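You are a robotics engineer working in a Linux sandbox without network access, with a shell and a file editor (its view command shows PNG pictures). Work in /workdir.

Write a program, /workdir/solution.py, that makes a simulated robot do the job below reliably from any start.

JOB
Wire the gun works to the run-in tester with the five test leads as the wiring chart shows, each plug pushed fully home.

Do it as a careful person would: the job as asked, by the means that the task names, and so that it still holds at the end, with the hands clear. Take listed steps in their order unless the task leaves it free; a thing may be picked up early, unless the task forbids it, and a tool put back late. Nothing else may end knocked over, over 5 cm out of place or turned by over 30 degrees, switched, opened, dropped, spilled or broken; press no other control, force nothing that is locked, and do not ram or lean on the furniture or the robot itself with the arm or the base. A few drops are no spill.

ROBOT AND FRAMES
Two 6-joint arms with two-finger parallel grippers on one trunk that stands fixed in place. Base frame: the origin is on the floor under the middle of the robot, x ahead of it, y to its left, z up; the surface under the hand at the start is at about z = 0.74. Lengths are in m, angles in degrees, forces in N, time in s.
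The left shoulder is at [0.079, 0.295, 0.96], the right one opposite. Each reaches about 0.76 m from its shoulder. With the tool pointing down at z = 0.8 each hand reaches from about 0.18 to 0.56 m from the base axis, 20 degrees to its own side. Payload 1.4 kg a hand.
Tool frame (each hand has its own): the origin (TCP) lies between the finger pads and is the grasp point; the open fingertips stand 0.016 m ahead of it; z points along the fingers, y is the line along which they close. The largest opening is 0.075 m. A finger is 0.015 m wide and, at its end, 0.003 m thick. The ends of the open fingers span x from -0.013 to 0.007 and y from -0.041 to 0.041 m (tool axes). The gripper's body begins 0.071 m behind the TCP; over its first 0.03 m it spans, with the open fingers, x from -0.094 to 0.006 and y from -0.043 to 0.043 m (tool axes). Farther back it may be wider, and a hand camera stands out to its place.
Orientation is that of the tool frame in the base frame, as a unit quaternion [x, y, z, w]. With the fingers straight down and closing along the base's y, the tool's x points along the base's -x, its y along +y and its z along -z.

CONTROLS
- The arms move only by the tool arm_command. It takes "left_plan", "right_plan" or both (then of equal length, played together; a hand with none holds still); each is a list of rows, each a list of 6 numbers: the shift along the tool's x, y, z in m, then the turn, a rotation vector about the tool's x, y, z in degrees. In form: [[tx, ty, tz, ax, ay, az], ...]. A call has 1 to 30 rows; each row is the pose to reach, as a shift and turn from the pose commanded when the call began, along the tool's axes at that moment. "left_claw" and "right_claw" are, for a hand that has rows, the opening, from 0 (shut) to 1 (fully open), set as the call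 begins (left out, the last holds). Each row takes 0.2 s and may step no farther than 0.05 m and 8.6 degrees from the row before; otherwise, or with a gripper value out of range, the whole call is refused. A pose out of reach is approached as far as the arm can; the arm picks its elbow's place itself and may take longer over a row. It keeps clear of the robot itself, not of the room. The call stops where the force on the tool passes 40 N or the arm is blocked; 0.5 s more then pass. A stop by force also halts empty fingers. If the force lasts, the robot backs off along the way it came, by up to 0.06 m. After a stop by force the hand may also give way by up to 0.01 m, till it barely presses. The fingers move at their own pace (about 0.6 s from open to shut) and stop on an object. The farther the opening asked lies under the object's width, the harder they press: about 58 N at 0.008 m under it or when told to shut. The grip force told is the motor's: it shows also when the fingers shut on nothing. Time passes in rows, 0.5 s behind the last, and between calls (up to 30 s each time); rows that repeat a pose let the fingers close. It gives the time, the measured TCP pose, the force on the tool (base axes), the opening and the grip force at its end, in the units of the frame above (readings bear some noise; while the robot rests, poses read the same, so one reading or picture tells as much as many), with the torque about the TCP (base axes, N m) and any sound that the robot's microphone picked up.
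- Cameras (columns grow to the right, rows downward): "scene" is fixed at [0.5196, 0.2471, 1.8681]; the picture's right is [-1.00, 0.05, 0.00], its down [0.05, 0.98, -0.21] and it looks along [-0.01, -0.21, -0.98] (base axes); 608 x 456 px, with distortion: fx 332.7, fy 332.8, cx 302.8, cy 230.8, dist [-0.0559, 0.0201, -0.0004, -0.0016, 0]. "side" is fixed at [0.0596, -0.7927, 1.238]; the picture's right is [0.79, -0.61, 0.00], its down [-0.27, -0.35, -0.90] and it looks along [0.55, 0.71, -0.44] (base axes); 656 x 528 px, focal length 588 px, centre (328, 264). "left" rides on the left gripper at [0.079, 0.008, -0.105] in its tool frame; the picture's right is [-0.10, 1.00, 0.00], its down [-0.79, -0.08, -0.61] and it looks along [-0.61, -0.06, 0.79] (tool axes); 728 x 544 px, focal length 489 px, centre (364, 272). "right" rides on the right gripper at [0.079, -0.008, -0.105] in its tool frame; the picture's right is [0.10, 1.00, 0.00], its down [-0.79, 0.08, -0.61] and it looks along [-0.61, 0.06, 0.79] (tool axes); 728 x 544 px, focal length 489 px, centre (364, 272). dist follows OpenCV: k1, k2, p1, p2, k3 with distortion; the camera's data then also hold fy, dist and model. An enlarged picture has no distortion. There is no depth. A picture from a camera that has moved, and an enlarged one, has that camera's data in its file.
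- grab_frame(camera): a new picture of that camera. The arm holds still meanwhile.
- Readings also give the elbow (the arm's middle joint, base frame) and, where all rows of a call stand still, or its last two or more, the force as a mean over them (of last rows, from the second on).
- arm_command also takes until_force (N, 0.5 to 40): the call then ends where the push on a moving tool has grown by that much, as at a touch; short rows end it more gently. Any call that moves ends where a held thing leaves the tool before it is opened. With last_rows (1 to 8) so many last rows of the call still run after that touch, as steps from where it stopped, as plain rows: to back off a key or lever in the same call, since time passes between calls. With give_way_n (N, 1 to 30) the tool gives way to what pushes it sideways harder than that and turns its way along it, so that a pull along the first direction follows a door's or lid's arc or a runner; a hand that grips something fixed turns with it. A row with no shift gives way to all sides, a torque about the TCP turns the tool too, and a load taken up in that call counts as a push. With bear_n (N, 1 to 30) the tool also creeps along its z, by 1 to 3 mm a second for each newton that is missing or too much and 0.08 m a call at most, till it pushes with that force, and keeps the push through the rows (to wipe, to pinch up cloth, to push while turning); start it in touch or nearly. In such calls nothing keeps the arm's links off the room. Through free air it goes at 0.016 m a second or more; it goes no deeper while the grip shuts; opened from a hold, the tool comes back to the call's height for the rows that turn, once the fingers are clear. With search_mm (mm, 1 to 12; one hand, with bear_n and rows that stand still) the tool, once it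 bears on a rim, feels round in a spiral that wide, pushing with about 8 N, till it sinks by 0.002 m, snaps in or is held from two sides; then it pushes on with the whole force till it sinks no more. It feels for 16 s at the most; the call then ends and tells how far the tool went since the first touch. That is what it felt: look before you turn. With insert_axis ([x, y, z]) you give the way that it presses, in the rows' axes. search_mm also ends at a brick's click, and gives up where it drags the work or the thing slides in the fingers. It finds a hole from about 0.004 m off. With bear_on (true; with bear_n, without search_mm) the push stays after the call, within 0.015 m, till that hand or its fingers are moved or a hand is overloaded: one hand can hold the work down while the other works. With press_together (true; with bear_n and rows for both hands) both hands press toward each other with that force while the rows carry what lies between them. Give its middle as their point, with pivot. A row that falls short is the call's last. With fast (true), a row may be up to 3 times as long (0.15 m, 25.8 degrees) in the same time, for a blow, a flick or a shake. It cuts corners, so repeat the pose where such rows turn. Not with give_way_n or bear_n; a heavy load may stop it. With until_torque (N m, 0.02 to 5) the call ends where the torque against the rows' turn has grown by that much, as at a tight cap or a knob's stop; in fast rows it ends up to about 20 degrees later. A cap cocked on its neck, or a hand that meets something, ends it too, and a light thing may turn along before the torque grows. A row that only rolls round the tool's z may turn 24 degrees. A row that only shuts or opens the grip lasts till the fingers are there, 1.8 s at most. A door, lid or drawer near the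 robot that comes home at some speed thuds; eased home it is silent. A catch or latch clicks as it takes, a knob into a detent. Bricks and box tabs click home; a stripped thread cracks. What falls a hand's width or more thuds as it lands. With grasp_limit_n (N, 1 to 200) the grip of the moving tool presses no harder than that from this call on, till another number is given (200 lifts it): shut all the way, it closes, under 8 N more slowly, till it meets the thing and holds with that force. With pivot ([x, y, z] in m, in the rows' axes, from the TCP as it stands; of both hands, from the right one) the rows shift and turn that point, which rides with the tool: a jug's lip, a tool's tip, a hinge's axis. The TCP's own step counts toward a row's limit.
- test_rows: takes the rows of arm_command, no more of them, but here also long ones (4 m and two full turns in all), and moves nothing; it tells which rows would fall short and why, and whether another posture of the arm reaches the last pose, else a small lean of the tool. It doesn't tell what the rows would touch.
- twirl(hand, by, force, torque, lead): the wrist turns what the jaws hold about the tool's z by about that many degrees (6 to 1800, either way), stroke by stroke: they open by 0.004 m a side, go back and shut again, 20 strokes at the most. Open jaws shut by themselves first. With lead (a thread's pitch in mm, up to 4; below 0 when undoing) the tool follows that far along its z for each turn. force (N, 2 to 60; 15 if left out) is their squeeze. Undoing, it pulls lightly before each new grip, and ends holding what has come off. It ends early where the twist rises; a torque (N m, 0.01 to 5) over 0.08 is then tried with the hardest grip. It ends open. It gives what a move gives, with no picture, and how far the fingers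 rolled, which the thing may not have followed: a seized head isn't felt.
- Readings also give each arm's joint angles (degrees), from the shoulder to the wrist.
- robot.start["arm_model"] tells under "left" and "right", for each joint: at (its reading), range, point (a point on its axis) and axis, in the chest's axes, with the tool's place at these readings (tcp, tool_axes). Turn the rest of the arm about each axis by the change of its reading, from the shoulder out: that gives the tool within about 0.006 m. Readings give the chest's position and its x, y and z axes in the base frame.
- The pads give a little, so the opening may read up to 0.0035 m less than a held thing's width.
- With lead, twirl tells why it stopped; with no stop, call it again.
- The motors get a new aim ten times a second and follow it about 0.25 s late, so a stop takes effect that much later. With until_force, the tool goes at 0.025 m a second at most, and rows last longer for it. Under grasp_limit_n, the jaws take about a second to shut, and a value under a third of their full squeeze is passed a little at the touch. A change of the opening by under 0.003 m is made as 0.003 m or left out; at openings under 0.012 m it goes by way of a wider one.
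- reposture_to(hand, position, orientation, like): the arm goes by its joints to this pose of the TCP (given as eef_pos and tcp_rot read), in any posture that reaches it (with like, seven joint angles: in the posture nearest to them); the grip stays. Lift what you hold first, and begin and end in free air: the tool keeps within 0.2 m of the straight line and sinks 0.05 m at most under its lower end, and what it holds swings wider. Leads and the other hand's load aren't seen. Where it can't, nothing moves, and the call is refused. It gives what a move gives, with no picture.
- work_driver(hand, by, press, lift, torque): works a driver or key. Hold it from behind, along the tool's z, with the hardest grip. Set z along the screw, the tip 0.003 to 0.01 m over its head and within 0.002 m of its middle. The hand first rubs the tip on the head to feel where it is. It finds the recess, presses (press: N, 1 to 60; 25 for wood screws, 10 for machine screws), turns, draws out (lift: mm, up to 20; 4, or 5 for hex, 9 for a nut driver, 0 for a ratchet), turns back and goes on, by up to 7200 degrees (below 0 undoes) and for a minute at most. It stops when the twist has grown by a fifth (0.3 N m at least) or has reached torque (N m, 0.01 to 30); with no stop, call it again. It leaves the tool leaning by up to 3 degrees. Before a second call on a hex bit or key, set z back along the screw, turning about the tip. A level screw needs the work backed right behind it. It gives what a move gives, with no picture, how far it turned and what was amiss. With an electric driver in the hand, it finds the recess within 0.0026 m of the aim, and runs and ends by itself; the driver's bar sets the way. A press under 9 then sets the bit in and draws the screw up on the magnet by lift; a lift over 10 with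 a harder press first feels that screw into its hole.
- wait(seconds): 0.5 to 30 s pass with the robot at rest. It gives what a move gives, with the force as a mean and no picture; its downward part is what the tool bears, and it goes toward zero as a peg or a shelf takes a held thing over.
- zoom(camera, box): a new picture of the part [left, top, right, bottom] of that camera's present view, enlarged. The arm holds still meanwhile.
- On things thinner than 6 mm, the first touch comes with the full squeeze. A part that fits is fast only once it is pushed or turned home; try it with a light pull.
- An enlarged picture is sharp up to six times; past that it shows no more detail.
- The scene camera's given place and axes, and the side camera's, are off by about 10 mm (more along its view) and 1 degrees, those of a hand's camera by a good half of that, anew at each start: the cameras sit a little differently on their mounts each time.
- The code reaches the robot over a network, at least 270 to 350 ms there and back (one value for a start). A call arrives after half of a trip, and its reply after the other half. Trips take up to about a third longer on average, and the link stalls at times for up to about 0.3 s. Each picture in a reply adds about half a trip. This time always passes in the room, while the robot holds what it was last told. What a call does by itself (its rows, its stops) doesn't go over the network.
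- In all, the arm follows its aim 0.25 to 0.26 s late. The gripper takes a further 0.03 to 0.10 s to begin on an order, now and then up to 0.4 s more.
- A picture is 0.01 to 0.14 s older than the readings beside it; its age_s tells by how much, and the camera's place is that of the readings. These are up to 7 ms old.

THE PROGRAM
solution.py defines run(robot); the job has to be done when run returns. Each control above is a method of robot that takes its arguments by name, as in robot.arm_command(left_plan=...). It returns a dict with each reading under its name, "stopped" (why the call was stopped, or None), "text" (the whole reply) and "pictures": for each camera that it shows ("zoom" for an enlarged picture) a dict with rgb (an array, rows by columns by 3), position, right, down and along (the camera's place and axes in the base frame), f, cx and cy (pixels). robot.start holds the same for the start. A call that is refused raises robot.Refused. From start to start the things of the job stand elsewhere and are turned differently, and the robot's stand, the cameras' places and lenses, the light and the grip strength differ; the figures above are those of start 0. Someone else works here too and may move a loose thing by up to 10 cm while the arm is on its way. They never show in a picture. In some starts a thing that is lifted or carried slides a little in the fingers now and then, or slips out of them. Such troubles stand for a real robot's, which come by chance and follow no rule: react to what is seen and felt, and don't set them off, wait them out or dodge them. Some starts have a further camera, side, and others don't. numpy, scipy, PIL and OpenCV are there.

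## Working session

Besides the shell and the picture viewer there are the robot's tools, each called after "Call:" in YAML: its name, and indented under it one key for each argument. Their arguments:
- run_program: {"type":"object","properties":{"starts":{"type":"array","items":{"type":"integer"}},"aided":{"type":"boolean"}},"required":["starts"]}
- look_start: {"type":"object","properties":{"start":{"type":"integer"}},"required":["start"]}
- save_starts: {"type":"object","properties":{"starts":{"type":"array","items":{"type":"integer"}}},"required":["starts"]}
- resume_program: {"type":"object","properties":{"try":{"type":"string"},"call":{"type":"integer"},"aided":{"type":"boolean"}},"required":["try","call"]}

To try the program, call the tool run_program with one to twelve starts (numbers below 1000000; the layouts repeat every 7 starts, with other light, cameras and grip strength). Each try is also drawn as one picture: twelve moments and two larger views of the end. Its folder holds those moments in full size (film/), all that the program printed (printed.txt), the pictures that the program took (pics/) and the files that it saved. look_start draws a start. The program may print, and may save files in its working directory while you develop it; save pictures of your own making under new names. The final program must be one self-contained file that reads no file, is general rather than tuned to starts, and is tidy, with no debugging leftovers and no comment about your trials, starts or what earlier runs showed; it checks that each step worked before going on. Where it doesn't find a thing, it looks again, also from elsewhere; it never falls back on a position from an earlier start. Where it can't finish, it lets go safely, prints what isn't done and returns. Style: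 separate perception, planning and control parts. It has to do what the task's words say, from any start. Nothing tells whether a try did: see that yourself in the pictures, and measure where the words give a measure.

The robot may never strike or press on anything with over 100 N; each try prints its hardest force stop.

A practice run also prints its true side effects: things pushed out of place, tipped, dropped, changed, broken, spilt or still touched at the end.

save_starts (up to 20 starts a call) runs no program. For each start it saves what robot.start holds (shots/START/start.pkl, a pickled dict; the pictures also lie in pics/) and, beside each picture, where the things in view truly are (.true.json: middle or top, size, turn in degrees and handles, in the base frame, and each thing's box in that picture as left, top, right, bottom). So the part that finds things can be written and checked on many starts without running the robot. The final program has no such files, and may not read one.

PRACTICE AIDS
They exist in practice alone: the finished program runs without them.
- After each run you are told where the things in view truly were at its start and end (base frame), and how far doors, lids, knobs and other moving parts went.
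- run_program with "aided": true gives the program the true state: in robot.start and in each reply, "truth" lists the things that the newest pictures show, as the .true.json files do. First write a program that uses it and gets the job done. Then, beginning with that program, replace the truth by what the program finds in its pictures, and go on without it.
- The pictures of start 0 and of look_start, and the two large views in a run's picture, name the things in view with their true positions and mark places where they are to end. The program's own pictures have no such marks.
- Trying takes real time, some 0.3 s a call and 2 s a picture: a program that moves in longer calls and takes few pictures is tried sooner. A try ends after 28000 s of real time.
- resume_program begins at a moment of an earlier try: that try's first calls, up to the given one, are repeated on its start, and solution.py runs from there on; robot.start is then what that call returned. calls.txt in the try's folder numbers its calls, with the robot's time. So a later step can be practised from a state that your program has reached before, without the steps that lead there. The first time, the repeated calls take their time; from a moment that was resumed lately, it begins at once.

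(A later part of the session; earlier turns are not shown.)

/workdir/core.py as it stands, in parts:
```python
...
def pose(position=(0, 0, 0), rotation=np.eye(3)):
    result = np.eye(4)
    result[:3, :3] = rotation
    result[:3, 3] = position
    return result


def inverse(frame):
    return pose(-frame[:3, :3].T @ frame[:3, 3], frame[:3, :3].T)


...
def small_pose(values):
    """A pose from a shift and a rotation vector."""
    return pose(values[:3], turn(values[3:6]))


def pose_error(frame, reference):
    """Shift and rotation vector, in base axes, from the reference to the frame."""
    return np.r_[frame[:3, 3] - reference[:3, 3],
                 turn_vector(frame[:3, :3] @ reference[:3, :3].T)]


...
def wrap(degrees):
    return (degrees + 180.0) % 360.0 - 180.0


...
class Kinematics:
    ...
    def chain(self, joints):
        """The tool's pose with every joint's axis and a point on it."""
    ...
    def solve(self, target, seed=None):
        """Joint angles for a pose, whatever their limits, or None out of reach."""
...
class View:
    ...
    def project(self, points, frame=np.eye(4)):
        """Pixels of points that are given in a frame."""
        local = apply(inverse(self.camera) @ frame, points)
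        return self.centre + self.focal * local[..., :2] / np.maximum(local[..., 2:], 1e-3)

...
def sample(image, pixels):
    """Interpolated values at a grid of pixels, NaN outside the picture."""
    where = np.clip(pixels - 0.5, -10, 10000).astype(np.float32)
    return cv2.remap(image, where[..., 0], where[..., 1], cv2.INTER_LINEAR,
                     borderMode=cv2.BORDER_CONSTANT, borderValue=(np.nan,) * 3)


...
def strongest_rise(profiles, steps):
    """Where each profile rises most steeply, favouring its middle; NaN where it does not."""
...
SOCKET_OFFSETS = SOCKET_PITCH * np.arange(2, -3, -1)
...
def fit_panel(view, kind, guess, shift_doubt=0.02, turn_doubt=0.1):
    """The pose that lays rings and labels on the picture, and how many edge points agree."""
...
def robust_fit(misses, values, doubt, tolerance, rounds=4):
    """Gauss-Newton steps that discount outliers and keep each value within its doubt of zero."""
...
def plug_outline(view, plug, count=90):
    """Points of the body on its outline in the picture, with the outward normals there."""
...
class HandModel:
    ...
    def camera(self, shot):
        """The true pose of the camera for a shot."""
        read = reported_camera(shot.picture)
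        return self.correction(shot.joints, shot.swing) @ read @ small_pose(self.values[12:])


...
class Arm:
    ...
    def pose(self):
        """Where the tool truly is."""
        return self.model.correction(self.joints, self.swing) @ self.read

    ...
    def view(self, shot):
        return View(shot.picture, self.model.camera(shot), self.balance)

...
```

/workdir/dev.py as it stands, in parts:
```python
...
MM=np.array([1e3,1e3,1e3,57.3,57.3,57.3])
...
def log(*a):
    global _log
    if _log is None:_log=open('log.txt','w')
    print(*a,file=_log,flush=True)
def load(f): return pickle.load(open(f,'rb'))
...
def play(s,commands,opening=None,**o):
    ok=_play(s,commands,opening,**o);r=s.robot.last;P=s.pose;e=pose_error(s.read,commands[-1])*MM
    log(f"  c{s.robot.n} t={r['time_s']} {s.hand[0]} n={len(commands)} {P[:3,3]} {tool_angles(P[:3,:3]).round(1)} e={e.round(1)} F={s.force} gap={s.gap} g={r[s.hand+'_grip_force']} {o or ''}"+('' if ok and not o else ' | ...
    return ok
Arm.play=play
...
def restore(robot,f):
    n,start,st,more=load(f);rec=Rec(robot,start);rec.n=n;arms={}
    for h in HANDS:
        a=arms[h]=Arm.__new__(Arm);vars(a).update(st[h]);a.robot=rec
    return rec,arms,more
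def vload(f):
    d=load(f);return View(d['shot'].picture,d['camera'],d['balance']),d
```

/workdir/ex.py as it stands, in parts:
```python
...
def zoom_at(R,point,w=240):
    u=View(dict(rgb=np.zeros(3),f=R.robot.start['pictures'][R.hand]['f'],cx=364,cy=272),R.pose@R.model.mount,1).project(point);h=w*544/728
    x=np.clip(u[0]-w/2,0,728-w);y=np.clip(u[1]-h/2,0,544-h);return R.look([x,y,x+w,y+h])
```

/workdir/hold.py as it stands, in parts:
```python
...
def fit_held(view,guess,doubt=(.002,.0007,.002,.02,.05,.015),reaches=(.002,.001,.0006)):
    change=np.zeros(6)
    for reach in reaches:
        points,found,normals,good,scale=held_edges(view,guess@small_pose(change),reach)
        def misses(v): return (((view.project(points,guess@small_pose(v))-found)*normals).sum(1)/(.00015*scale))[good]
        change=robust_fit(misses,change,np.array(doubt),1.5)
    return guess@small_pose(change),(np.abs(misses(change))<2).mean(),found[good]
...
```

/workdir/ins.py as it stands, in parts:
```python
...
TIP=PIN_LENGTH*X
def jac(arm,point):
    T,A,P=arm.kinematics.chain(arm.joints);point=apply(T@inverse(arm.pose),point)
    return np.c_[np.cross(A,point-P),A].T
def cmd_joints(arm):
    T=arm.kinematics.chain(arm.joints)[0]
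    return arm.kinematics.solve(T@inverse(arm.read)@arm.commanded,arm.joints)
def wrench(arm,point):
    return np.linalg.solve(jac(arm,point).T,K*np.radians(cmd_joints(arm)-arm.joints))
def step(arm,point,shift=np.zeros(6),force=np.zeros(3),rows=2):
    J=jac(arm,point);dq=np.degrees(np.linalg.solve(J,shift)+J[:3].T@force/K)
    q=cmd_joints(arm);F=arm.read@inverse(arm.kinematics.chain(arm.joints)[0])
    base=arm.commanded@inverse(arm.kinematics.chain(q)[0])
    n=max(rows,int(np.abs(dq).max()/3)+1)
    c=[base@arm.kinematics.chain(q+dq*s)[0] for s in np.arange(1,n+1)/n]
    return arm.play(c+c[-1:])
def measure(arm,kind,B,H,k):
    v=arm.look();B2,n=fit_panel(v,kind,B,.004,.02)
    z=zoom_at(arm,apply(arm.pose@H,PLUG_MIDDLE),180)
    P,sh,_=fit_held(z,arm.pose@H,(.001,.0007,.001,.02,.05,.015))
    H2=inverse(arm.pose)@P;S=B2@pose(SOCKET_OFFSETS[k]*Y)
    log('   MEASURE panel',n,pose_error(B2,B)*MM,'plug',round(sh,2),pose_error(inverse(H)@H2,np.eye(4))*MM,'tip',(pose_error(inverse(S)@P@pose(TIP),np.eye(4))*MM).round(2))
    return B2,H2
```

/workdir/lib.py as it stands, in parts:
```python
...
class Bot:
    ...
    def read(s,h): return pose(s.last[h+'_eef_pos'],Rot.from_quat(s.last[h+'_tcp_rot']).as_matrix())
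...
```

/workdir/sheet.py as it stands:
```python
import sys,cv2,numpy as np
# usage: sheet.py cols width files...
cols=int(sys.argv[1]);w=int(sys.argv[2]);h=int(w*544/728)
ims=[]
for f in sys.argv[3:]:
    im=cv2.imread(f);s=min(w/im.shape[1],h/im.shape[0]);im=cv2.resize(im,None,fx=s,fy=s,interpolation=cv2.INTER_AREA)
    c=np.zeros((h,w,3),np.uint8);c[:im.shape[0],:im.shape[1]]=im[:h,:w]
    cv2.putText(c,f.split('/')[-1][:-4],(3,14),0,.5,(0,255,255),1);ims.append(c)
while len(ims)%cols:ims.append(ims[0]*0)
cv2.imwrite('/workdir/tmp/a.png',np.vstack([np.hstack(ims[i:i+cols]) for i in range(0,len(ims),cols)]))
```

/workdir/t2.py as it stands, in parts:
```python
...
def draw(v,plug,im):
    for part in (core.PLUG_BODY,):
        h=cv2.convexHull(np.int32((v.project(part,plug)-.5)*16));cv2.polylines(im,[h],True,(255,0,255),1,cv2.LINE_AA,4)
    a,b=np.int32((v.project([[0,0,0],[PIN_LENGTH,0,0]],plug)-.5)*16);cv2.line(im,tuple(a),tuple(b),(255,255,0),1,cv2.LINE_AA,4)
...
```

View /workdir/tmp/a.png

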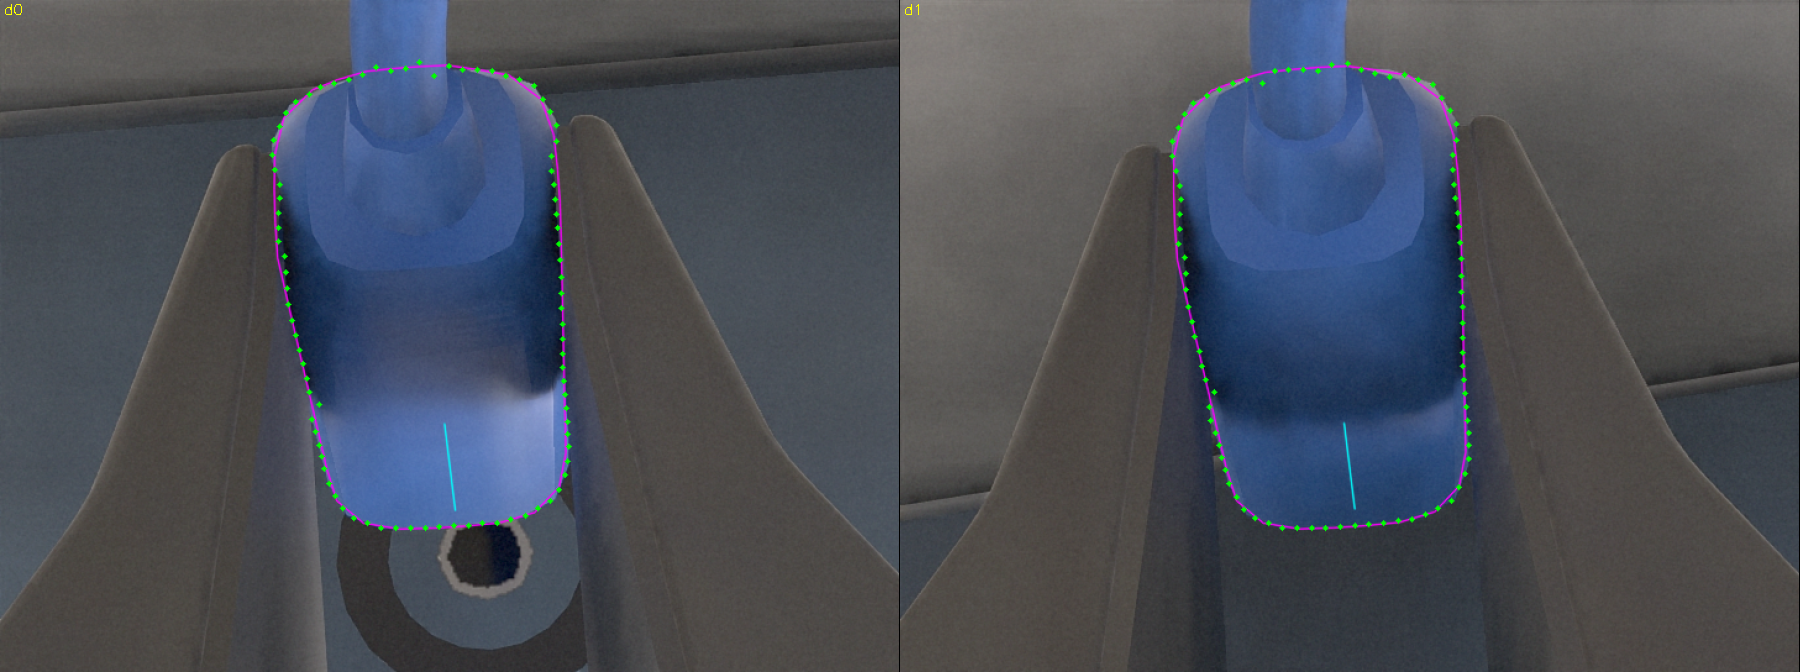

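```bash
cd /workdir; tail -5 runs/013_start0/calls.txt | cut -c1-700; python3 sheet.py 3 640 runs/013_start0/p0{04,07,10,13,03,12}.jpg; tail -3 runs/013_start0/log.txt
```

```text
128 188.4 s arm_command
129 188.8 s grab_frame
130 189.4 s zoom
131 190.0 s zoom
132 192.2 s arm_command
  c132 t=192.2 l n=3 [0.4345 0.0859 0.7866] [ 0.3 29.8 -1.1] e=[-94.6   9.2 -78.4   7.1  22.5  -7.1] F=[ 0.3 -0.6 -1.3] gap=0.0129 g=57.8  || 
      tip [11.74  1.02 -0.29 -0.03 -0.47  0.3 ] W [-0. -0. -0. -0.  0.  0.]
STATE pushed at call 132
```

View /workdir/tmp/a.png

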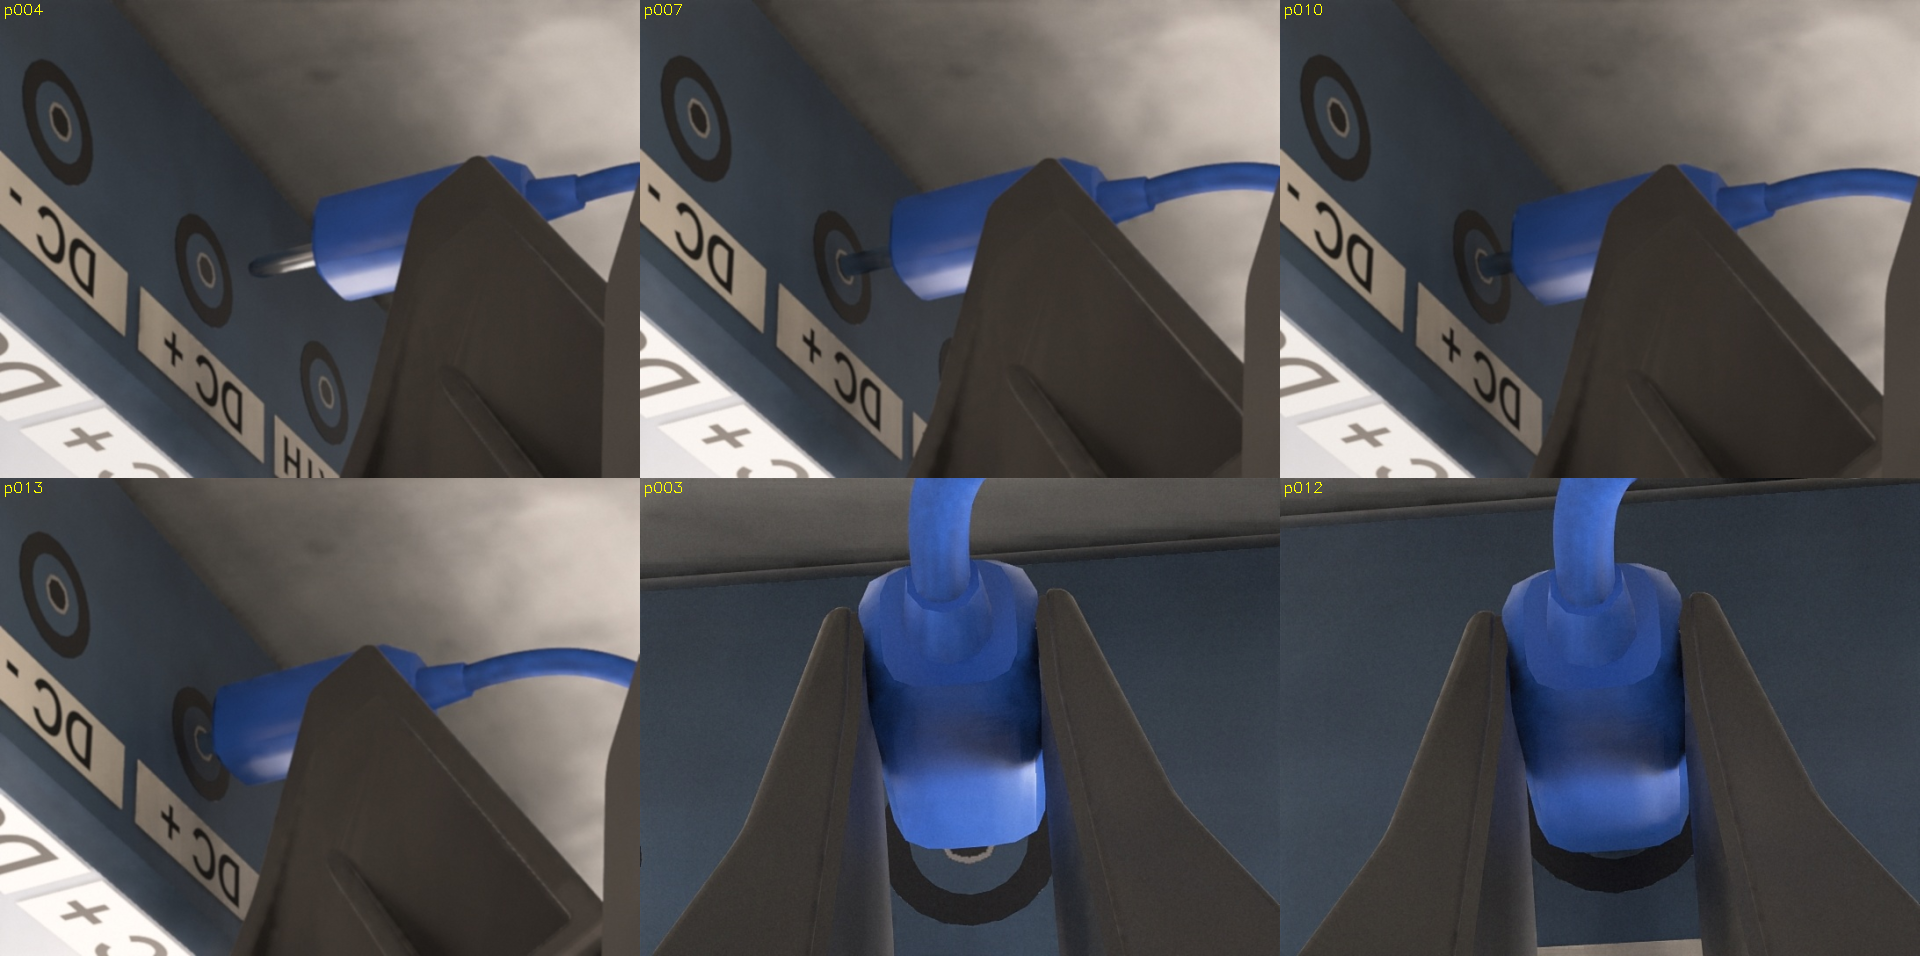

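```bash
cd /workdir; python3 - <<'EOF'
s=open('dev.py').read()
s=s.replace("""('' if ok and not o else ' || '+r['text'][:330].split('time_s')[0].replace('\\n',' '))""","""('' if ok else ' || '+str(r['stopped']))+''.join(' || '+l for l in r['text'].split('\\n') if re.search('sound|click|thud|heard|went since|short',l))""")
open('dev.py','w').write(s)
EOF
cat > solution.py <<'EOF'
import sys; sys.path.insert(0,'/workdir')
from ins import *
def run(robot):
    rec,arms,m=restore(robot,'/workdir/runs/013_start0/touch.state');panels=m['panels'];L,R=arms['left'],arms['right'];H=m['H'];B=m['B']
    S=B@pose(SOCKET_OFFSETS[3]*Y)
    tip=lambda:L.pose@H@pose(TIP)
    def show(): log('      tip',(pose_error(tip(),S)*MM).round(2),'W',wrench(L,tip()[:3,3]).round(2),'dq',(cmd_joints(L)-L.joints).round(1))
    for f in (6,5,1,1,1,1,1,1,1,1):
        ok=step(L,tip()[:3,3],force=f*S[:3,0]);show()
        if not ok:log(rec.last['text']);break
    measure(L,'tester',B,H,3);zoom_at(R,S[:3,3]+[-.02,0,0],150)
    for f in (6,5):
        ok=step(L,tip()[:3,3],force=f*S[:3,0]);show()
    axis=(L.commanded[:3,:3].T@S[:3,0]).tolist()
    L.play([L.commanded]*8,bear_n=20,insert_axis=axis);show();log(rec.last['text'])
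    measure(L,'tester',B,H,3);zoom_at(R,S[:3,3]+[-.02,0,0],150)
EOF
```

```text
(no output)
```

Call:
resume_program:
  try: "013_start0"
  call: 121

```text
start 0: the program ran to its end; ended at 196 s after 13 calls; force stops 0; side effects: ri blue lead a is still touched; picture: runs/014_start0/film.png
truly, at the start (base frame, m): brown test lead middle [0.541, -0.326, 0.743]; brown plug middle [0.388, -0.349, 0.747], turned 36.0 degrees; brown plug middle [0.388, -0.301, 0.747], turned 40.0 degrees; blue test lead middle [0.532, 0.314, 0.749]; blue plug middle [0.389, 0.269, 0.747], turned 49.0 degrees; blue plug middle [0.378, 0.316, 0.747], turned 11.0 degrees; green test lead middle [0.62, 0.291, 0.743]; green plug middle [0.465, 0.284, 0.747], turned 59.0 degrees; green plug middle [0.471, 0.332, 0.747], turned 52.0 degrees; red test lead middle [0.546, -0.43, 0.743]; red plug middle [0.392, -0.436, 0.747], turned -27.0 degrees; red plug middle [0.397, -0.388, 0.747], turned -69.0 degrees; yellow test lead middle [0.63, 0.448, 0.743]; yellow plug middle [0.48, 0.416, 0.747], turned 3.0 degrees; yellow plug middle [0.477, 0.464, 0.747], turned -59.0 degrees; wiring chart middle [0.692, 0.004, 0.907], turned -89.0 degrees
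truly, at the end (base frame, m): brown test lead middle [0.541, -0.326, 0.743]; brown plug middle [0.388, -0.349, 0.747], turned 36.0 degrees; brown plug middle [0.388, -0.301, 0.747], turned 40.0 degrees; blue test lead middle [0.432, 0.255, 0.76]; blue plug middle [0.462, 0.081, 0.777], turned -169.0 degrees; blue plug middle [0.303, 0.306, 0.747], turned -68.0 degrees; green test lead middle [0.618, 0.29, 0.743]; green plug middle [0.465, 0.275, 0.747], turned 6.0 degrees; green plug middle [0.468, 0.331, 0.747], turned 178.0 degrees; red test lead middle [0.546, -0.43, 0.743]; red plug middle [0.392, -0.436, 0.747], turned -27.0 degrees; red plug middle [0.397, -0.388, 0.747], turned -69.0 degrees; yellow test lead middle [0.63, 0.448, 0.743]; yellow plug middle [0.48, 0.416, 0.747], turned 58.0 degrees; yellow plug middle [0.477, 0.464, 0.747], turned -59.0 degrees; wiring chart middle [0.692, 0.004, 0.907], turned -89.0 degrees
```

```bash
cd /workdir; grep -v picture runs/014_start0/log.txt | sed 's/\[0\.4.*e=/e=/' | grep -v "^right\|^chest"
```

```text
  c122 t=182.6 l n=4 e=[-41.4   7.1 -26.2   3.1   9.3  -2.6] F=[-12.8   5.2  -0.4] gap=0.0129 g=58.1 
      tip [ 9.64  1.11  0.78  0.14 -0.33  0.02] W [ 4.38  1.34 -1.19 -0.42 -0.68 -0.2 ] dq [-1.  -0.6 -1.4 -7.5  2.9  0. ]
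  c123 t=184.0 l n=3 e=[-68.9  10.5 -52.4   4.9  16.1  -4.6] F=[-10.8   1.2  -1.2] gap=0.0129 g=58.5 
      tip [14.05  2.25  2.07 -0.25 -1.04  0.64] W [ 8.78  0.31 -0.56 -0.16 -0.57 -0.08] dq [ -1.4  -1.2  -2.9 -12.2   5.3  -0.1]
  c124 t=185.5 l n=3 e=[-73.8  10.7 -58.1   5.3  17.6  -5. ] F=[-12.2   2.2  -1.2] gap=0.0129 g=58.0 
      tip [15.12  2.34  2.12 -0.28 -1.03  0.75] W [ 7.62  1.45 -0.47 -0.42 -1.11 -0.22] dq [ -1.5  -1.5  -2.9 -13.5   5.8  -0.2]
  c125 t=187.5 l n=3 e=[-83.3   9.2 -66.    5.7  19.9  -6.1] F=[ 0.7 -0.7 -1.3] gap=0.0129 g=57.6  || stopped in row 3 (left hand): the arm was blocked; the commanded pose is now the measured one
      tip [11.61  0.84 -0.41 -0.39 -0.1   0.33] W [-0. -0. -0. -0.  0.  0.] dq [0. 0. 0. 0. 0. 0.]
time_s: 187.5
left_eef_pos: [0.4432, 0.0757, 0.7946]
left_tcp_rot: [-0.016, 0.962, -0.034, 0.27]
left_wrist_force: [0.7, -0.7, -1.3]
left_torque: [0.06, 0.14, -0.04]
left_finger_gap: 0.0129
left_grip_force: 57.6
left_joint angles: [32.5, 32.9, 0.0, 109.5, 8.7, 103.6, 30.9]
left_elbow: [0.198, 0.2119, 1.1818]
left joints allow a turn about the tool's z of: [20.0, -80.0]
stops so far: 1
stopped in row 3 (left hand): the arm was blocked; the commanded pose is now the measured one
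   MEASURE panel 158 [0.258  0.8674 0.2948 0.0189 0.1228 0.0966] plug 0.93 [0.1792 0.0206 0.5271 0.034  0.1437 0.0009] tip [11.46 -0.05 -0.14 -0.38 -0.08  0.23]
  c129 t=190.8 l n=4 e=[-39.1   7.  -25.8   2.8   8.6  -2.4] F=[-7.6  1.1 -3.1] gap=0.0129 g=58.1 
      tip [13.7   1.74  1.32 -0.23 -0.57  0.56] W [ 5.83 -0.11 -0.32 -0.03 -0.02 -0.01] dq [-0.9 -0.6 -1.7 -6.5  2.6  0. ]
  c130 t=192.2 l n=3 e=[-69.4  10.1 -51.8   5.   15.8  -4.5] F=[-12.7   2.6  -3.7] gap=0.0129 g=58.0 
      tip [15.32  2.19  2.54 -0.31 -0.93  0.86] W [10.97 -0.58 -0.43  0.06  0.06  0.01] dq [ -1.6  -1.1  -3.2 -11.8   4.9  -0.1]
  c131 t=194.7 l n=8 e=[-67.4  11.  -52.8   5.8  19.5  -5. ] F=[-19.5   1.7   3.4] gap=0.0129 g=57.6 {'bear_n': 20, 'insert_axis': [-0.6603583656651288, -0.0636674583532121, 0.7482468066373033]}
      tip [16.17  2.95 -1.09  0.56  2.79  0.47] W [-24.23  19.41  -3.56  -5.13 -10.19  -1.97] dq [ -0.8  -3.2   1.7 -18.1   6.6   0.5]
time_s: 194.7
left_eef_pos: [0.449, 0.0781, 0.796]
left_tcp_rot: [-0.016, 0.969, -0.025, 0.246]
left_wrist_force: [-19.5, 1.7, 3.4]
left_mean force: [-23.19, 4.31, 2.08]
left_torque: [-0.02, -0.43, 0.16]
left_finger_gap: 0.0129
left_grip_force: 57.6
left_joint angles: [31.5, 34.9, 0.0, 104.5, 14.6, 102.3, 30.4]
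left_elbow: [0.2059, 0.211, 1.1768]
left joints allow a turn about the tool's z of: [60.0, -90.0]
stops so far: 1
   MEASURE panel 129 [ 3.9112  2.9513  1.6865  0.0207 -0.8884  0.2187] plug 0.94 [ 0.2712  0.2487  1.5231 -0.0655 -3.2342  0.0227] tip [12.45  0.15 -0.63  0.5   0.44  0.25]
```

```bash
cd /workdir; ls runs/014_start0; python3 sheet.py 2 728 runs/014_start0/p00{2,5,3,4}.jpg
```

```text
calls.txt
film
film.png
log.txt
p000.jpg
p000.pkl
p001.jpg
p001.pkl
p002.jpg
p002.pkl
p003.jpg
p003.pkl
p004.jpg
p004.pkl
p005.jpg
p005.pkl
pics
printed.txt
solution.py
```

View /workdir/tmp/a.png

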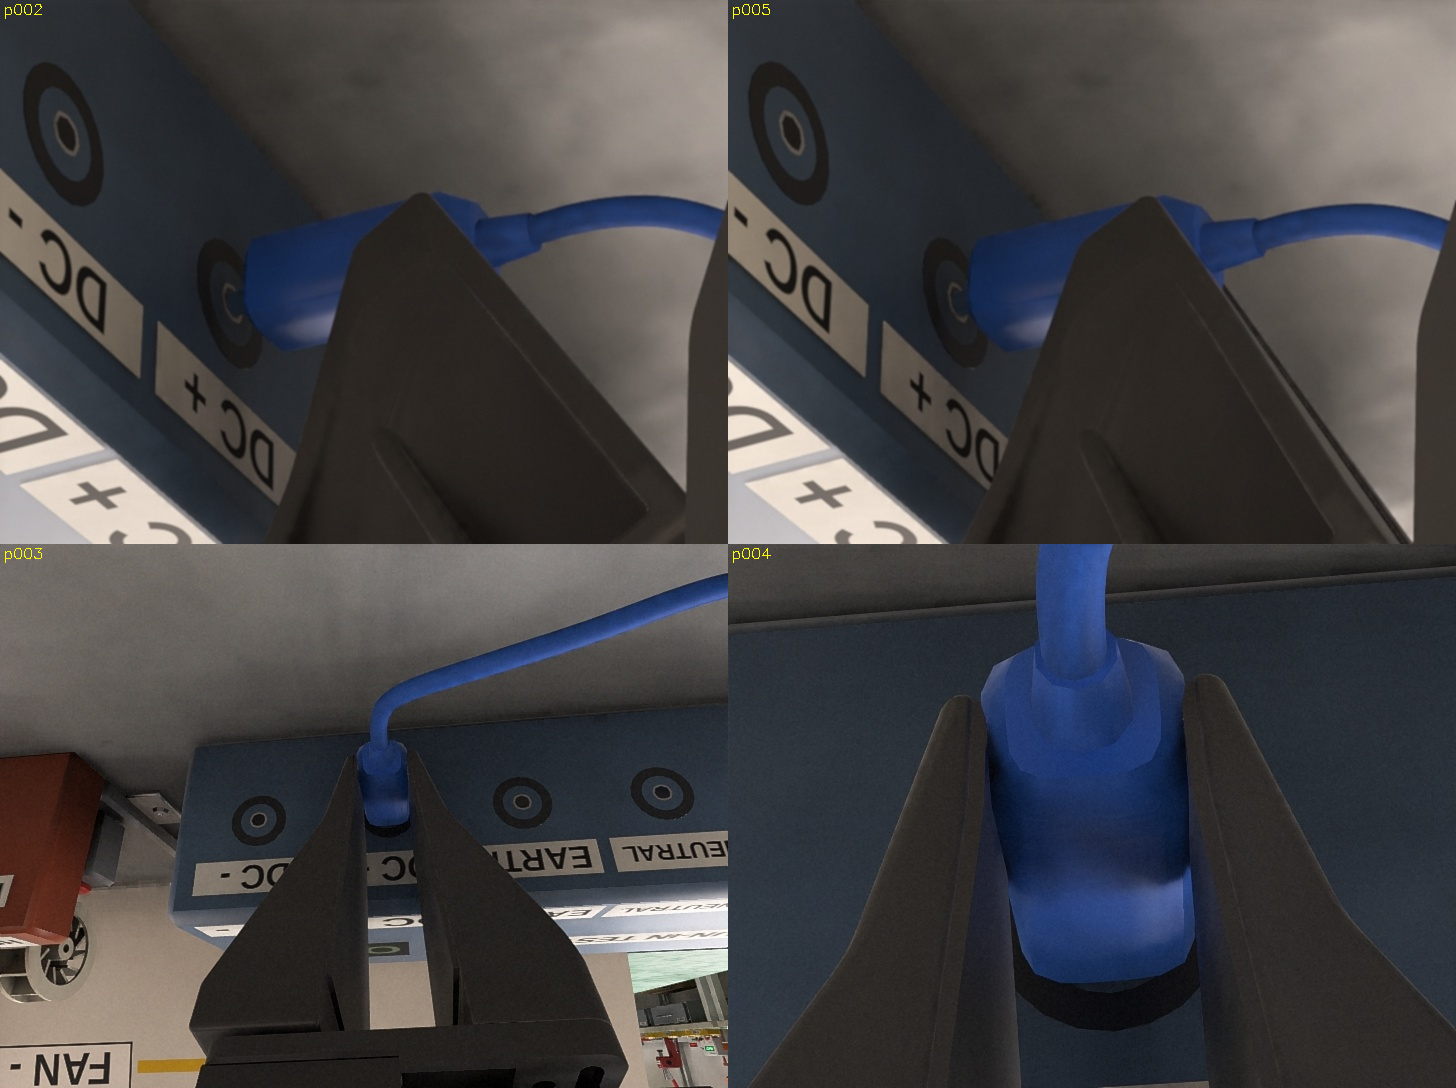

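```bash
cd /workdir; export OMP_NUM_THREADS=1; cat > t5.py <<'EOF'
from ins import *
from t2 import draw
import sys
def side_depth(f,B,kind,k,d0,out=None):
    v,d=vload(f);B2,n=fit_panel(v,kind,B,.003,.003);S=B2@pose(SOCKET_OFFSETS[k]*Y)
    best=max((fit_held(v,S@pose([x,0,0]),(.002,.0003,.0003,.02,.01,.01),(.0012,.0007,.0005)) for x in d0),key=lambda a:a[1])
    P=best[0];print(f,n,round(best[1],2),(pose_error(inverse(S)@P,np.eye(4))*MM).round(2))
    if out:
        im=np.uint8(255*(d['shot'].picture['rgb'][:,:,::-1]/255)**.7).copy();draw(v,P,im);draw(v,S,im);cv2.imwrite(out,im)
if __name__=='__main__':
    _,_,_,m=load('runs/013_start0/touch.state');B=m['panels']['tester']
    for i,f in enumerate(['013_start0/p004','013_start0/p007','013_start0/p010','013_start0/p013','014_start0/p002','014_start0/p005']):
        side_depth(f'runs/{f}.pkl',B,'tester',3,np.arange(-.024,.001,.002),f'tmp/d{i}.png')
EOF
python3 t5.py; python3 sheet.py 3 640 tmp/d[0-5].png
```

```text
runs/013_start0/p004.pkl 151 0.86 [-19.59   0.31   0.15   0.11  -0.26  -0.11]
runs/013_start0/p007.pkl 118 0.84 [-16.11  -0.03   0.08  -0.05  -0.32   0.34]
runs/013_start0/p010.pkl 108 0.86 [-11.67  -0.02   0.09  -0.09   0.     0.25]
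runs/013_start0/p013.pkl 103 0.82 [-17.83   0.23   0.08  -0.59  -0.62   0.48]
runs/014_start0/p002.pkl 106 0.86 [-24.29   0.06   0.39  -0.4   -0.48   0.36]
runs/014_start0/p005.pkl 100 0.83 [-18.06  -0.21  -0.16   0.15   0.24  -0.06]
```

View /workdir/tmp/a.png

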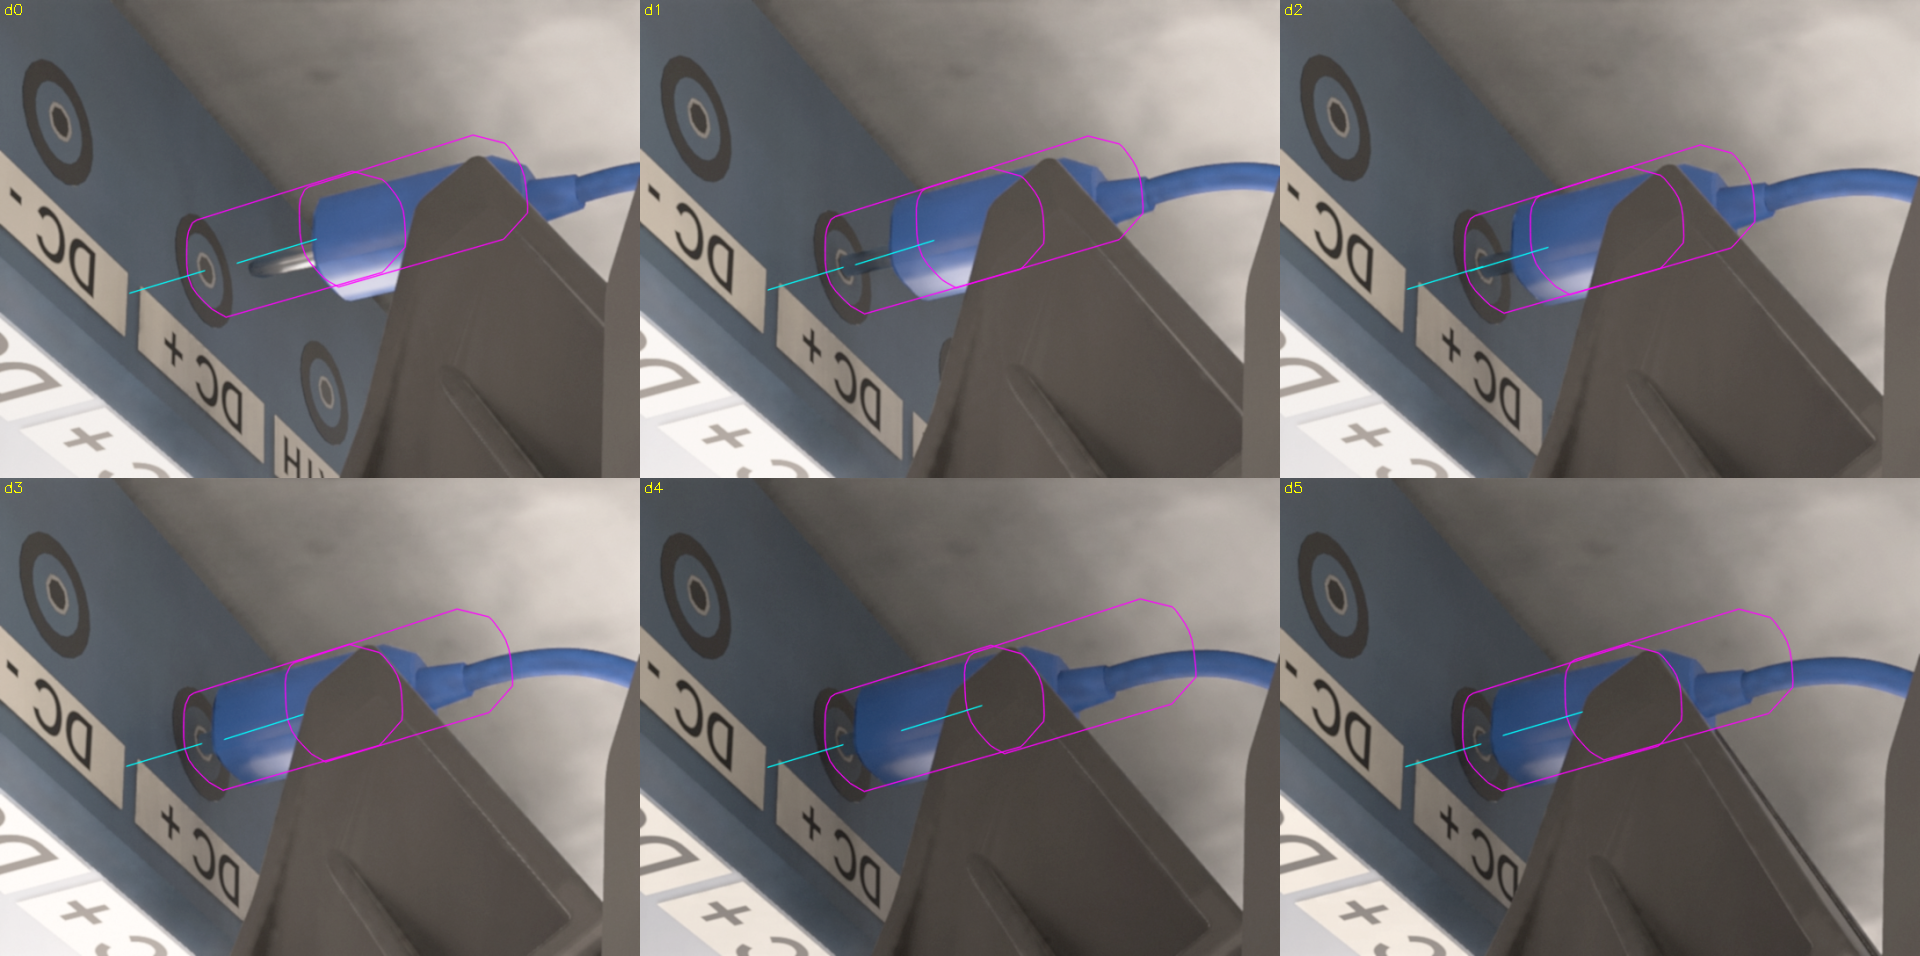

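```bash
cd /workdir; export OMP_NUM_THREADS=1; cat > t6.py <<'EOF'
from ins import *
from t2 import draw
def edges2(view,colour,plug,reach):
    points,normals=plug_outline(view,plug)
    scale=view.focal/np.linalg.norm(plug[:3,3]-view.camera[:3,3])
    steps=np.linspace(-reach,reach,41)*scale
    pixels=view.project(points,plug)
    rgb=cv2.GaussianBlur(np.sqrt(view.rgb),(0,0),max(0.7,0.00012*scale))
    prof=sample(rgb,pixels[:,None]+steps[:,None]*normals[:,None])
    slope=np.linalg.norm(np.nan_to_num(np.gradient(prof,axis=1)),axis=2)
    rise=strongest_rise(np.cumsum(slope,axis=1)-slope/2,steps)
    found=pixels+np.nan_to_num(rise)[:,None]*normals
    sides=found[:,None]+np.array([[-.0005],[.0005]])*scale*normals[:,None]
    a,b=sample(rgb,sides).transpose(1,0,2)
    hsv=cv2.cvtColor(np.nan_to_num(a[None]**2/255),cv2.COLOR_RGB2HSV)[0]
    good=np.isfinite(rise)&(np.linalg.norm(a-b,axis=1)>1.0)&(np.abs(wrap(hsv[:,0]-LEAD_COLOURS[colour][0]))<15)&(hsv[:,1]>.15)
    return points[good],found[good],normals[good],.00015*scale
def fit2(views,colour,guess,doubt,reaches=(.003,.002,.001,.0006)):
    change=np.zeros(6)
    for reach in reaches:
        E=[edges2(v,colour,guess@small_pose(change),reach) for v in views]
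        def misses(x): return np.concatenate([((v.project(p,guess@small_pose(x))-f)*n).sum(1)/e for v,(p,f,n,e) in zip(views,E)])
        change=robust_fit(misses,change,np.array(doubt),1.5)
    return guess@small_pose(change),(np.abs(misses(change))<2).sum(),E
def both(run,i,B,kind,k,colour,x0,tag):
    v,d=vload(f'runs/{run}/p{i:03d}.pkl');z,dz=vload(f'runs/{run}/p{i+1:03d}.pkl');s,ds=vload(f'runs/{run}/p{i+2:03d}.pkl')
    B1,n=fit_panel(v,kind,B,.004,.02);z.camera=inverse(B1@pose(SOCKET_OFFSETS[k]*Y))@z.camera
    B2,n2=fit_panel(s,kind,B,.003,.003);s.camera=inverse(B2@pose(SOCKET_OFFSETS[k]*Y))@s.camera
    P,c,E=fit2([z,s],colour,pose(x0),(.003,.002,.002,.03,.05,.03))
    P1,c1,_=fit2([z],colour,P,(.0001,.002,.002,.03,.05,.03),(.001,.0006))
    P2,c2,_=fit2([s],colour,P,(.002,.0001,.002,.001,.05,.001),(.001,.0006))
    print(run,i,n,n2,c,(pose_error(P@pose(TIP),np.eye(4))*MM).round(2),'own',(pose_error(P1@pose(TIP),np.eye(4))*MM).round(2),'side',(pose_error(P2@pose(TIP),np.eye(4))*MM).round(2))
    for w,dd,e,t in ((z,dz,E[0],'a'),(s,ds,E[1],'b')):
        im=np.uint8(255*(dd['shot'].picture['rgb'][:,:,::-1]/255)**.7).copy();draw(w,P,im)
        for p in e[1]: cv2.circle(im,tuple(np.int32(p)),2,(0,255,0),-1)
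        cv2.imwrite(f'tmp/{t}{tag}.png',im)
if __name__=='__main__':
    _,_,_,m=load('runs/013_start0/touch.state');B=m['panels']['tester']
    both('013_start0',2,B,'tester',3,'blue',[-.022,.0006,.003],0)
    both('013_start0',5,B,'tester',3,'blue',[-.0118,0,.001],1)
    both('013_start0',11,B,'tester',3,'blue',[-.0054,0,.0005],2)
    both('014_start0',0,B,'tester',3,'blue',[-.0054,0,.0005],3)
    both('014_start0',3,B,'tester',3,'blue',[-.005,0,.0005],4)
EOF
python3 t6.py; python3 sheet.py 3 640 tmp/a[024].png tmp/b[024].png
```

```text
013_start0 2 170 151 109 [-7.54  0.59  2.55  0.18  1.44 -0.4 ] own [-7.47  0.68  2.49  0.32  1.25 -0.04] side [-7.54  0.55  2.28  0.18  2.54 -0.41]
013_start0 5 163 118 115 [ 2.4  -0.14  0.37 -0.84  1.9  -0.58] own [ 2.49  0.07  0.45  0.04  1.55 -0.09] side [ 2.4  -0.18  0.05 -0.83  2.68 -0.59]
013_start0 11 122 103 114 [8.97 0.35 0.14 0.24 2.12 0.46] own [9.07 0.52 0.25 1.01 1.96 0.76] side [ 8.88  0.3  -0.24  0.24  2.76  0.46]
014_start0 0 158 106 115 [ 8.63 -0.18  0.38 -0.92  1.67 -0.29] own [ 8.71  0.01  0.45 -0.09  1.33  0.16] side [ 8.59 -0.23 -0.12 -0.91  2.99 -0.31]
014_start0 3 113 100 101 [ 9.03  0.12 -0.   -1.84  3.39 -0.1 ] own [ 9.12  0.25  0.21 -1.81  3.22  0.05] side [ 8.88  0.06 -0.39 -1.84  3.95 -0.12]
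```

View /workdir/tmp/a.png

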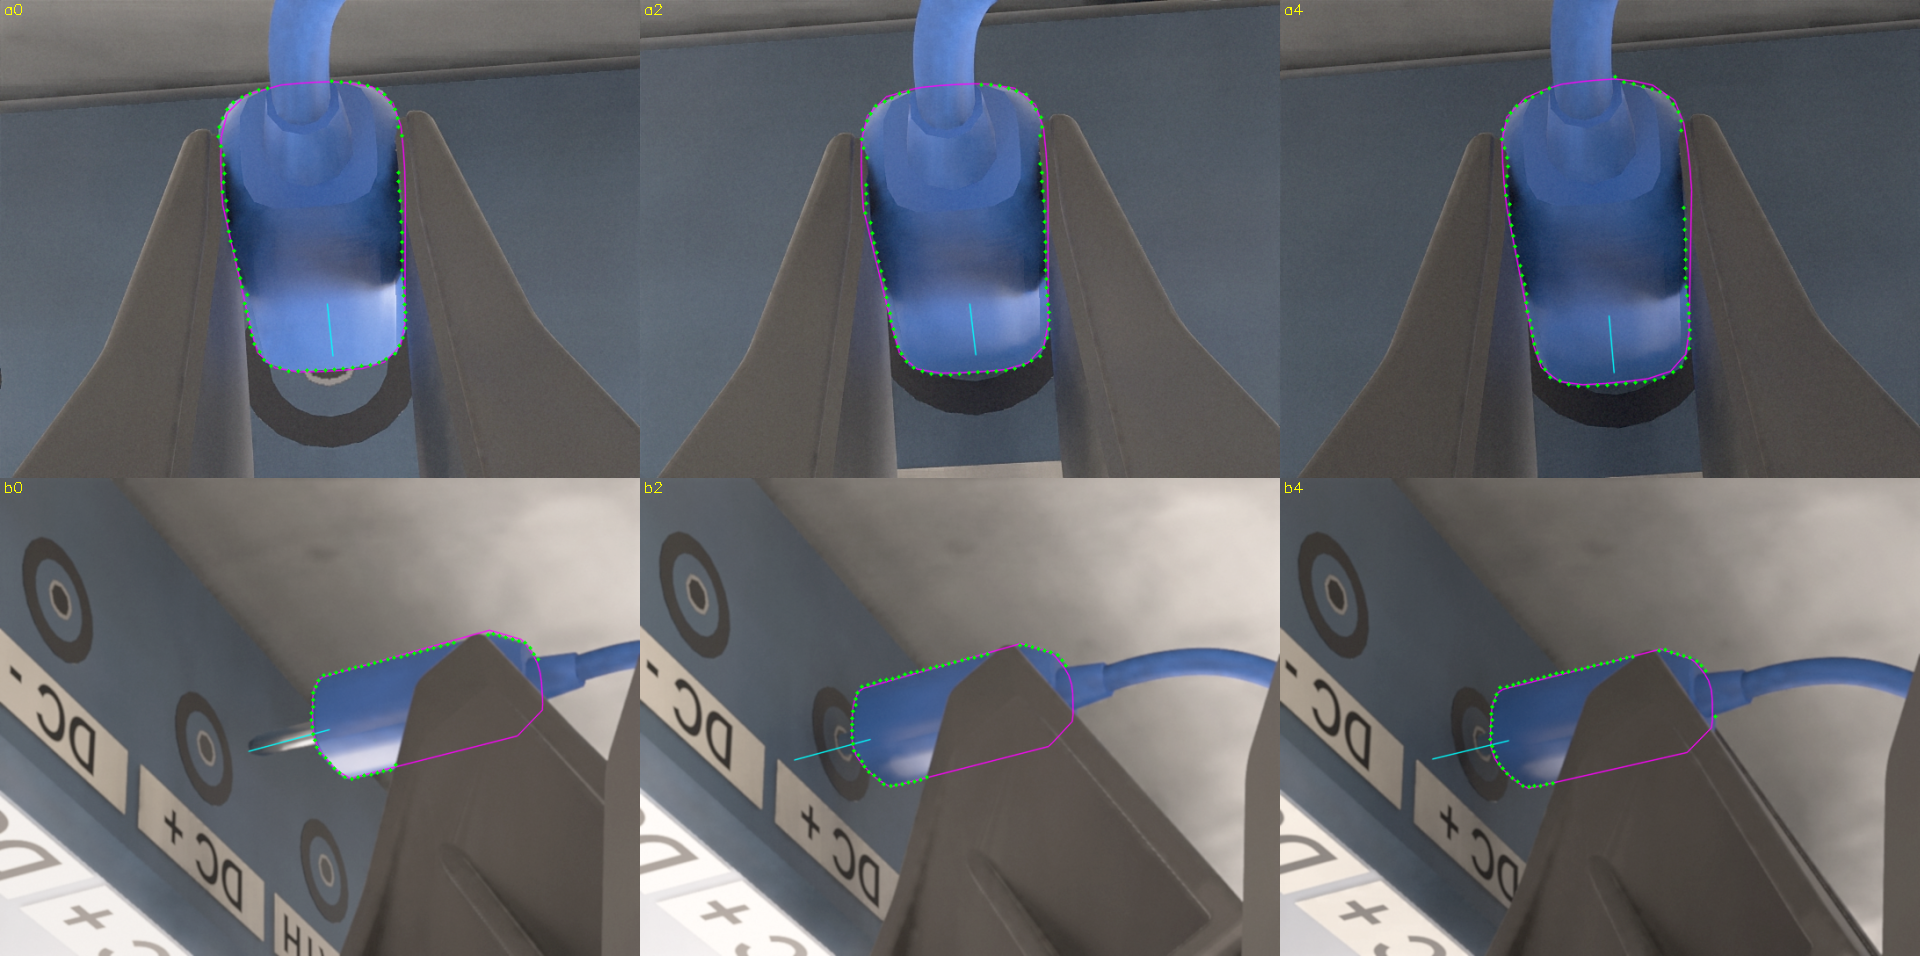

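```bash
cd /workdir; cat >> ins.py <<'EOF'
def ff_rows(arm,point,shift=np.zeros(6),force=np.zeros(3),n=8):
    J=jac(arm,point);dq=np.degrees(np.linalg.solve(J,shift)+J[:3].T@force/K)
    q=cmd_joints(arm);base=arm.commanded@inverse(arm.kinematics.chain(q)[0])
    return [base@arm.kinematics.chain(q+dq*s)[0] for s in np.arange(1,n+1)/n]
EOF
cat > solution.py <<'EOF'
import sys; sys.path.insert(0,'/workdir')
from ins import *
def run(robot):
    rec,arms,m=restore(robot,'/workdir/runs/013_start0/touch.state');panels=m['panels'];L,R=arms['left'],arms['right'];H=m['H'];B=m['B']
    S=B@pose(SOCKET_OFFSETS[3]*Y)
    tip=lambda:L.pose@H@pose(TIP)
    def show(): log('      tip',(pose_error(tip(),S)*MM).round(2),'dq',(cmd_joints(L)-L.joints).round(1),rec.last.get('left_mean force'),rec.last['left_torque'])
    def look(): measure(L,'tester',B,H,3);zoom_at(R,S[:3,3]+[-.02,0,0],150)
    step(L,tip()[:3,3],np.r_[0,0,0,0,np.radians(-2.2),0]);show()
    for f in (5,5):
        ok=step(L,tip()[:3,3],force=f*S[:3,0]);show()
    look()
    F=10
    for f in (5,5,5):
        F+=f
        axis=(L.commanded[:3,:3].T@S[:3,0]).tolist()
        c=ff_rows(L,tip()[:3,3],force=f*S[:3,0])
        ok=L.play(c+c[-1:]*3,bear_n=F,insert_axis=axis);show();look()
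        if not ok:break
    L.play([L.commanded]*3);show();look()
EOF
```

```text
(no output)
```

Call:
resume_program:
  try: "013_start0"
  call: 121

```text
start 0: the program ran to its end; ended at 200 s after 18 calls; force stops 0; side effects: ri blue lead a is still touched; picture: runs/015_start0/film.png
truly, at the start (base frame, m): brown test lead middle [0.541, -0.326, 0.743]; brown plug middle [0.388, -0.349, 0.747], turned 36.0 degrees; brown plug middle [0.388, -0.301, 0.747], turned 40.0 degrees; blue test lead middle [0.532, 0.314, 0.749]; blue plug middle [0.389, 0.269, 0.747], turned 49.0 degrees; blue plug middle [0.378, 0.316, 0.747], turned 11.0 degrees; green test lead middle [0.62, 0.291, 0.743]; green plug middle [0.465, 0.284, 0.747], turned 59.0 degrees; green plug middle [0.471, 0.332, 0.747], turned 52.0 degrees; red test lead middle [0.546, -0.43, 0.743]; red plug middle [0.392, -0.436, 0.747], turned -27.0 degrees; red plug middle [0.397, -0.388, 0.747], turned -69.0 degrees; yellow test lead middle [0.63, 0.448, 0.743]; yellow plug middle [0.48, 0.416, 0.747], turned 3.0 degrees; yellow plug middle [0.477, 0.464, 0.747], turned -59.0 degrees; wiring chart middle [0.692, 0.004, 0.907], turned -89.0 degrees
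truly, at the end (base frame, m): brown test lead middle [0.541, -0.326, 0.743]; brown plug middle [0.388, -0.349, 0.747], turned 36.0 degrees; brown plug middle [0.388, -0.301, 0.747], turned 40.0 degrees; blue test lead middle [0.434, 0.255, 0.759]; blue plug middle [0.467, 0.081, 0.777], turned -178.0 degrees; blue plug middle [0.299, 0.306, 0.747], turned -72.0 degrees; green test lead middle [0.618, 0.29, 0.743]; green plug middle [0.465, 0.275, 0.747], turned 5.0 degrees; green plug middle [0.468, 0.331, 0.747], turned 171.0 degrees; red test lead middle [0.546, -0.43, 0.743]; red plug middle [0.392, -0.436, 0.747], turned -27.0 degrees; red plug middle [0.397, -0.388, 0.747], turned -69.0 degrees; yellow test lead middle [0.63, 0.448, 0.743]; yellow plug middle [0.48, 0.416, 0.747], turned 58.0 degrees; yellow plug middle [0.477, 0.464, 0.747], turned -59.0 degrees; wiring chart middle [0.692, 0.004, 0.907], turned -89.0 degrees
```

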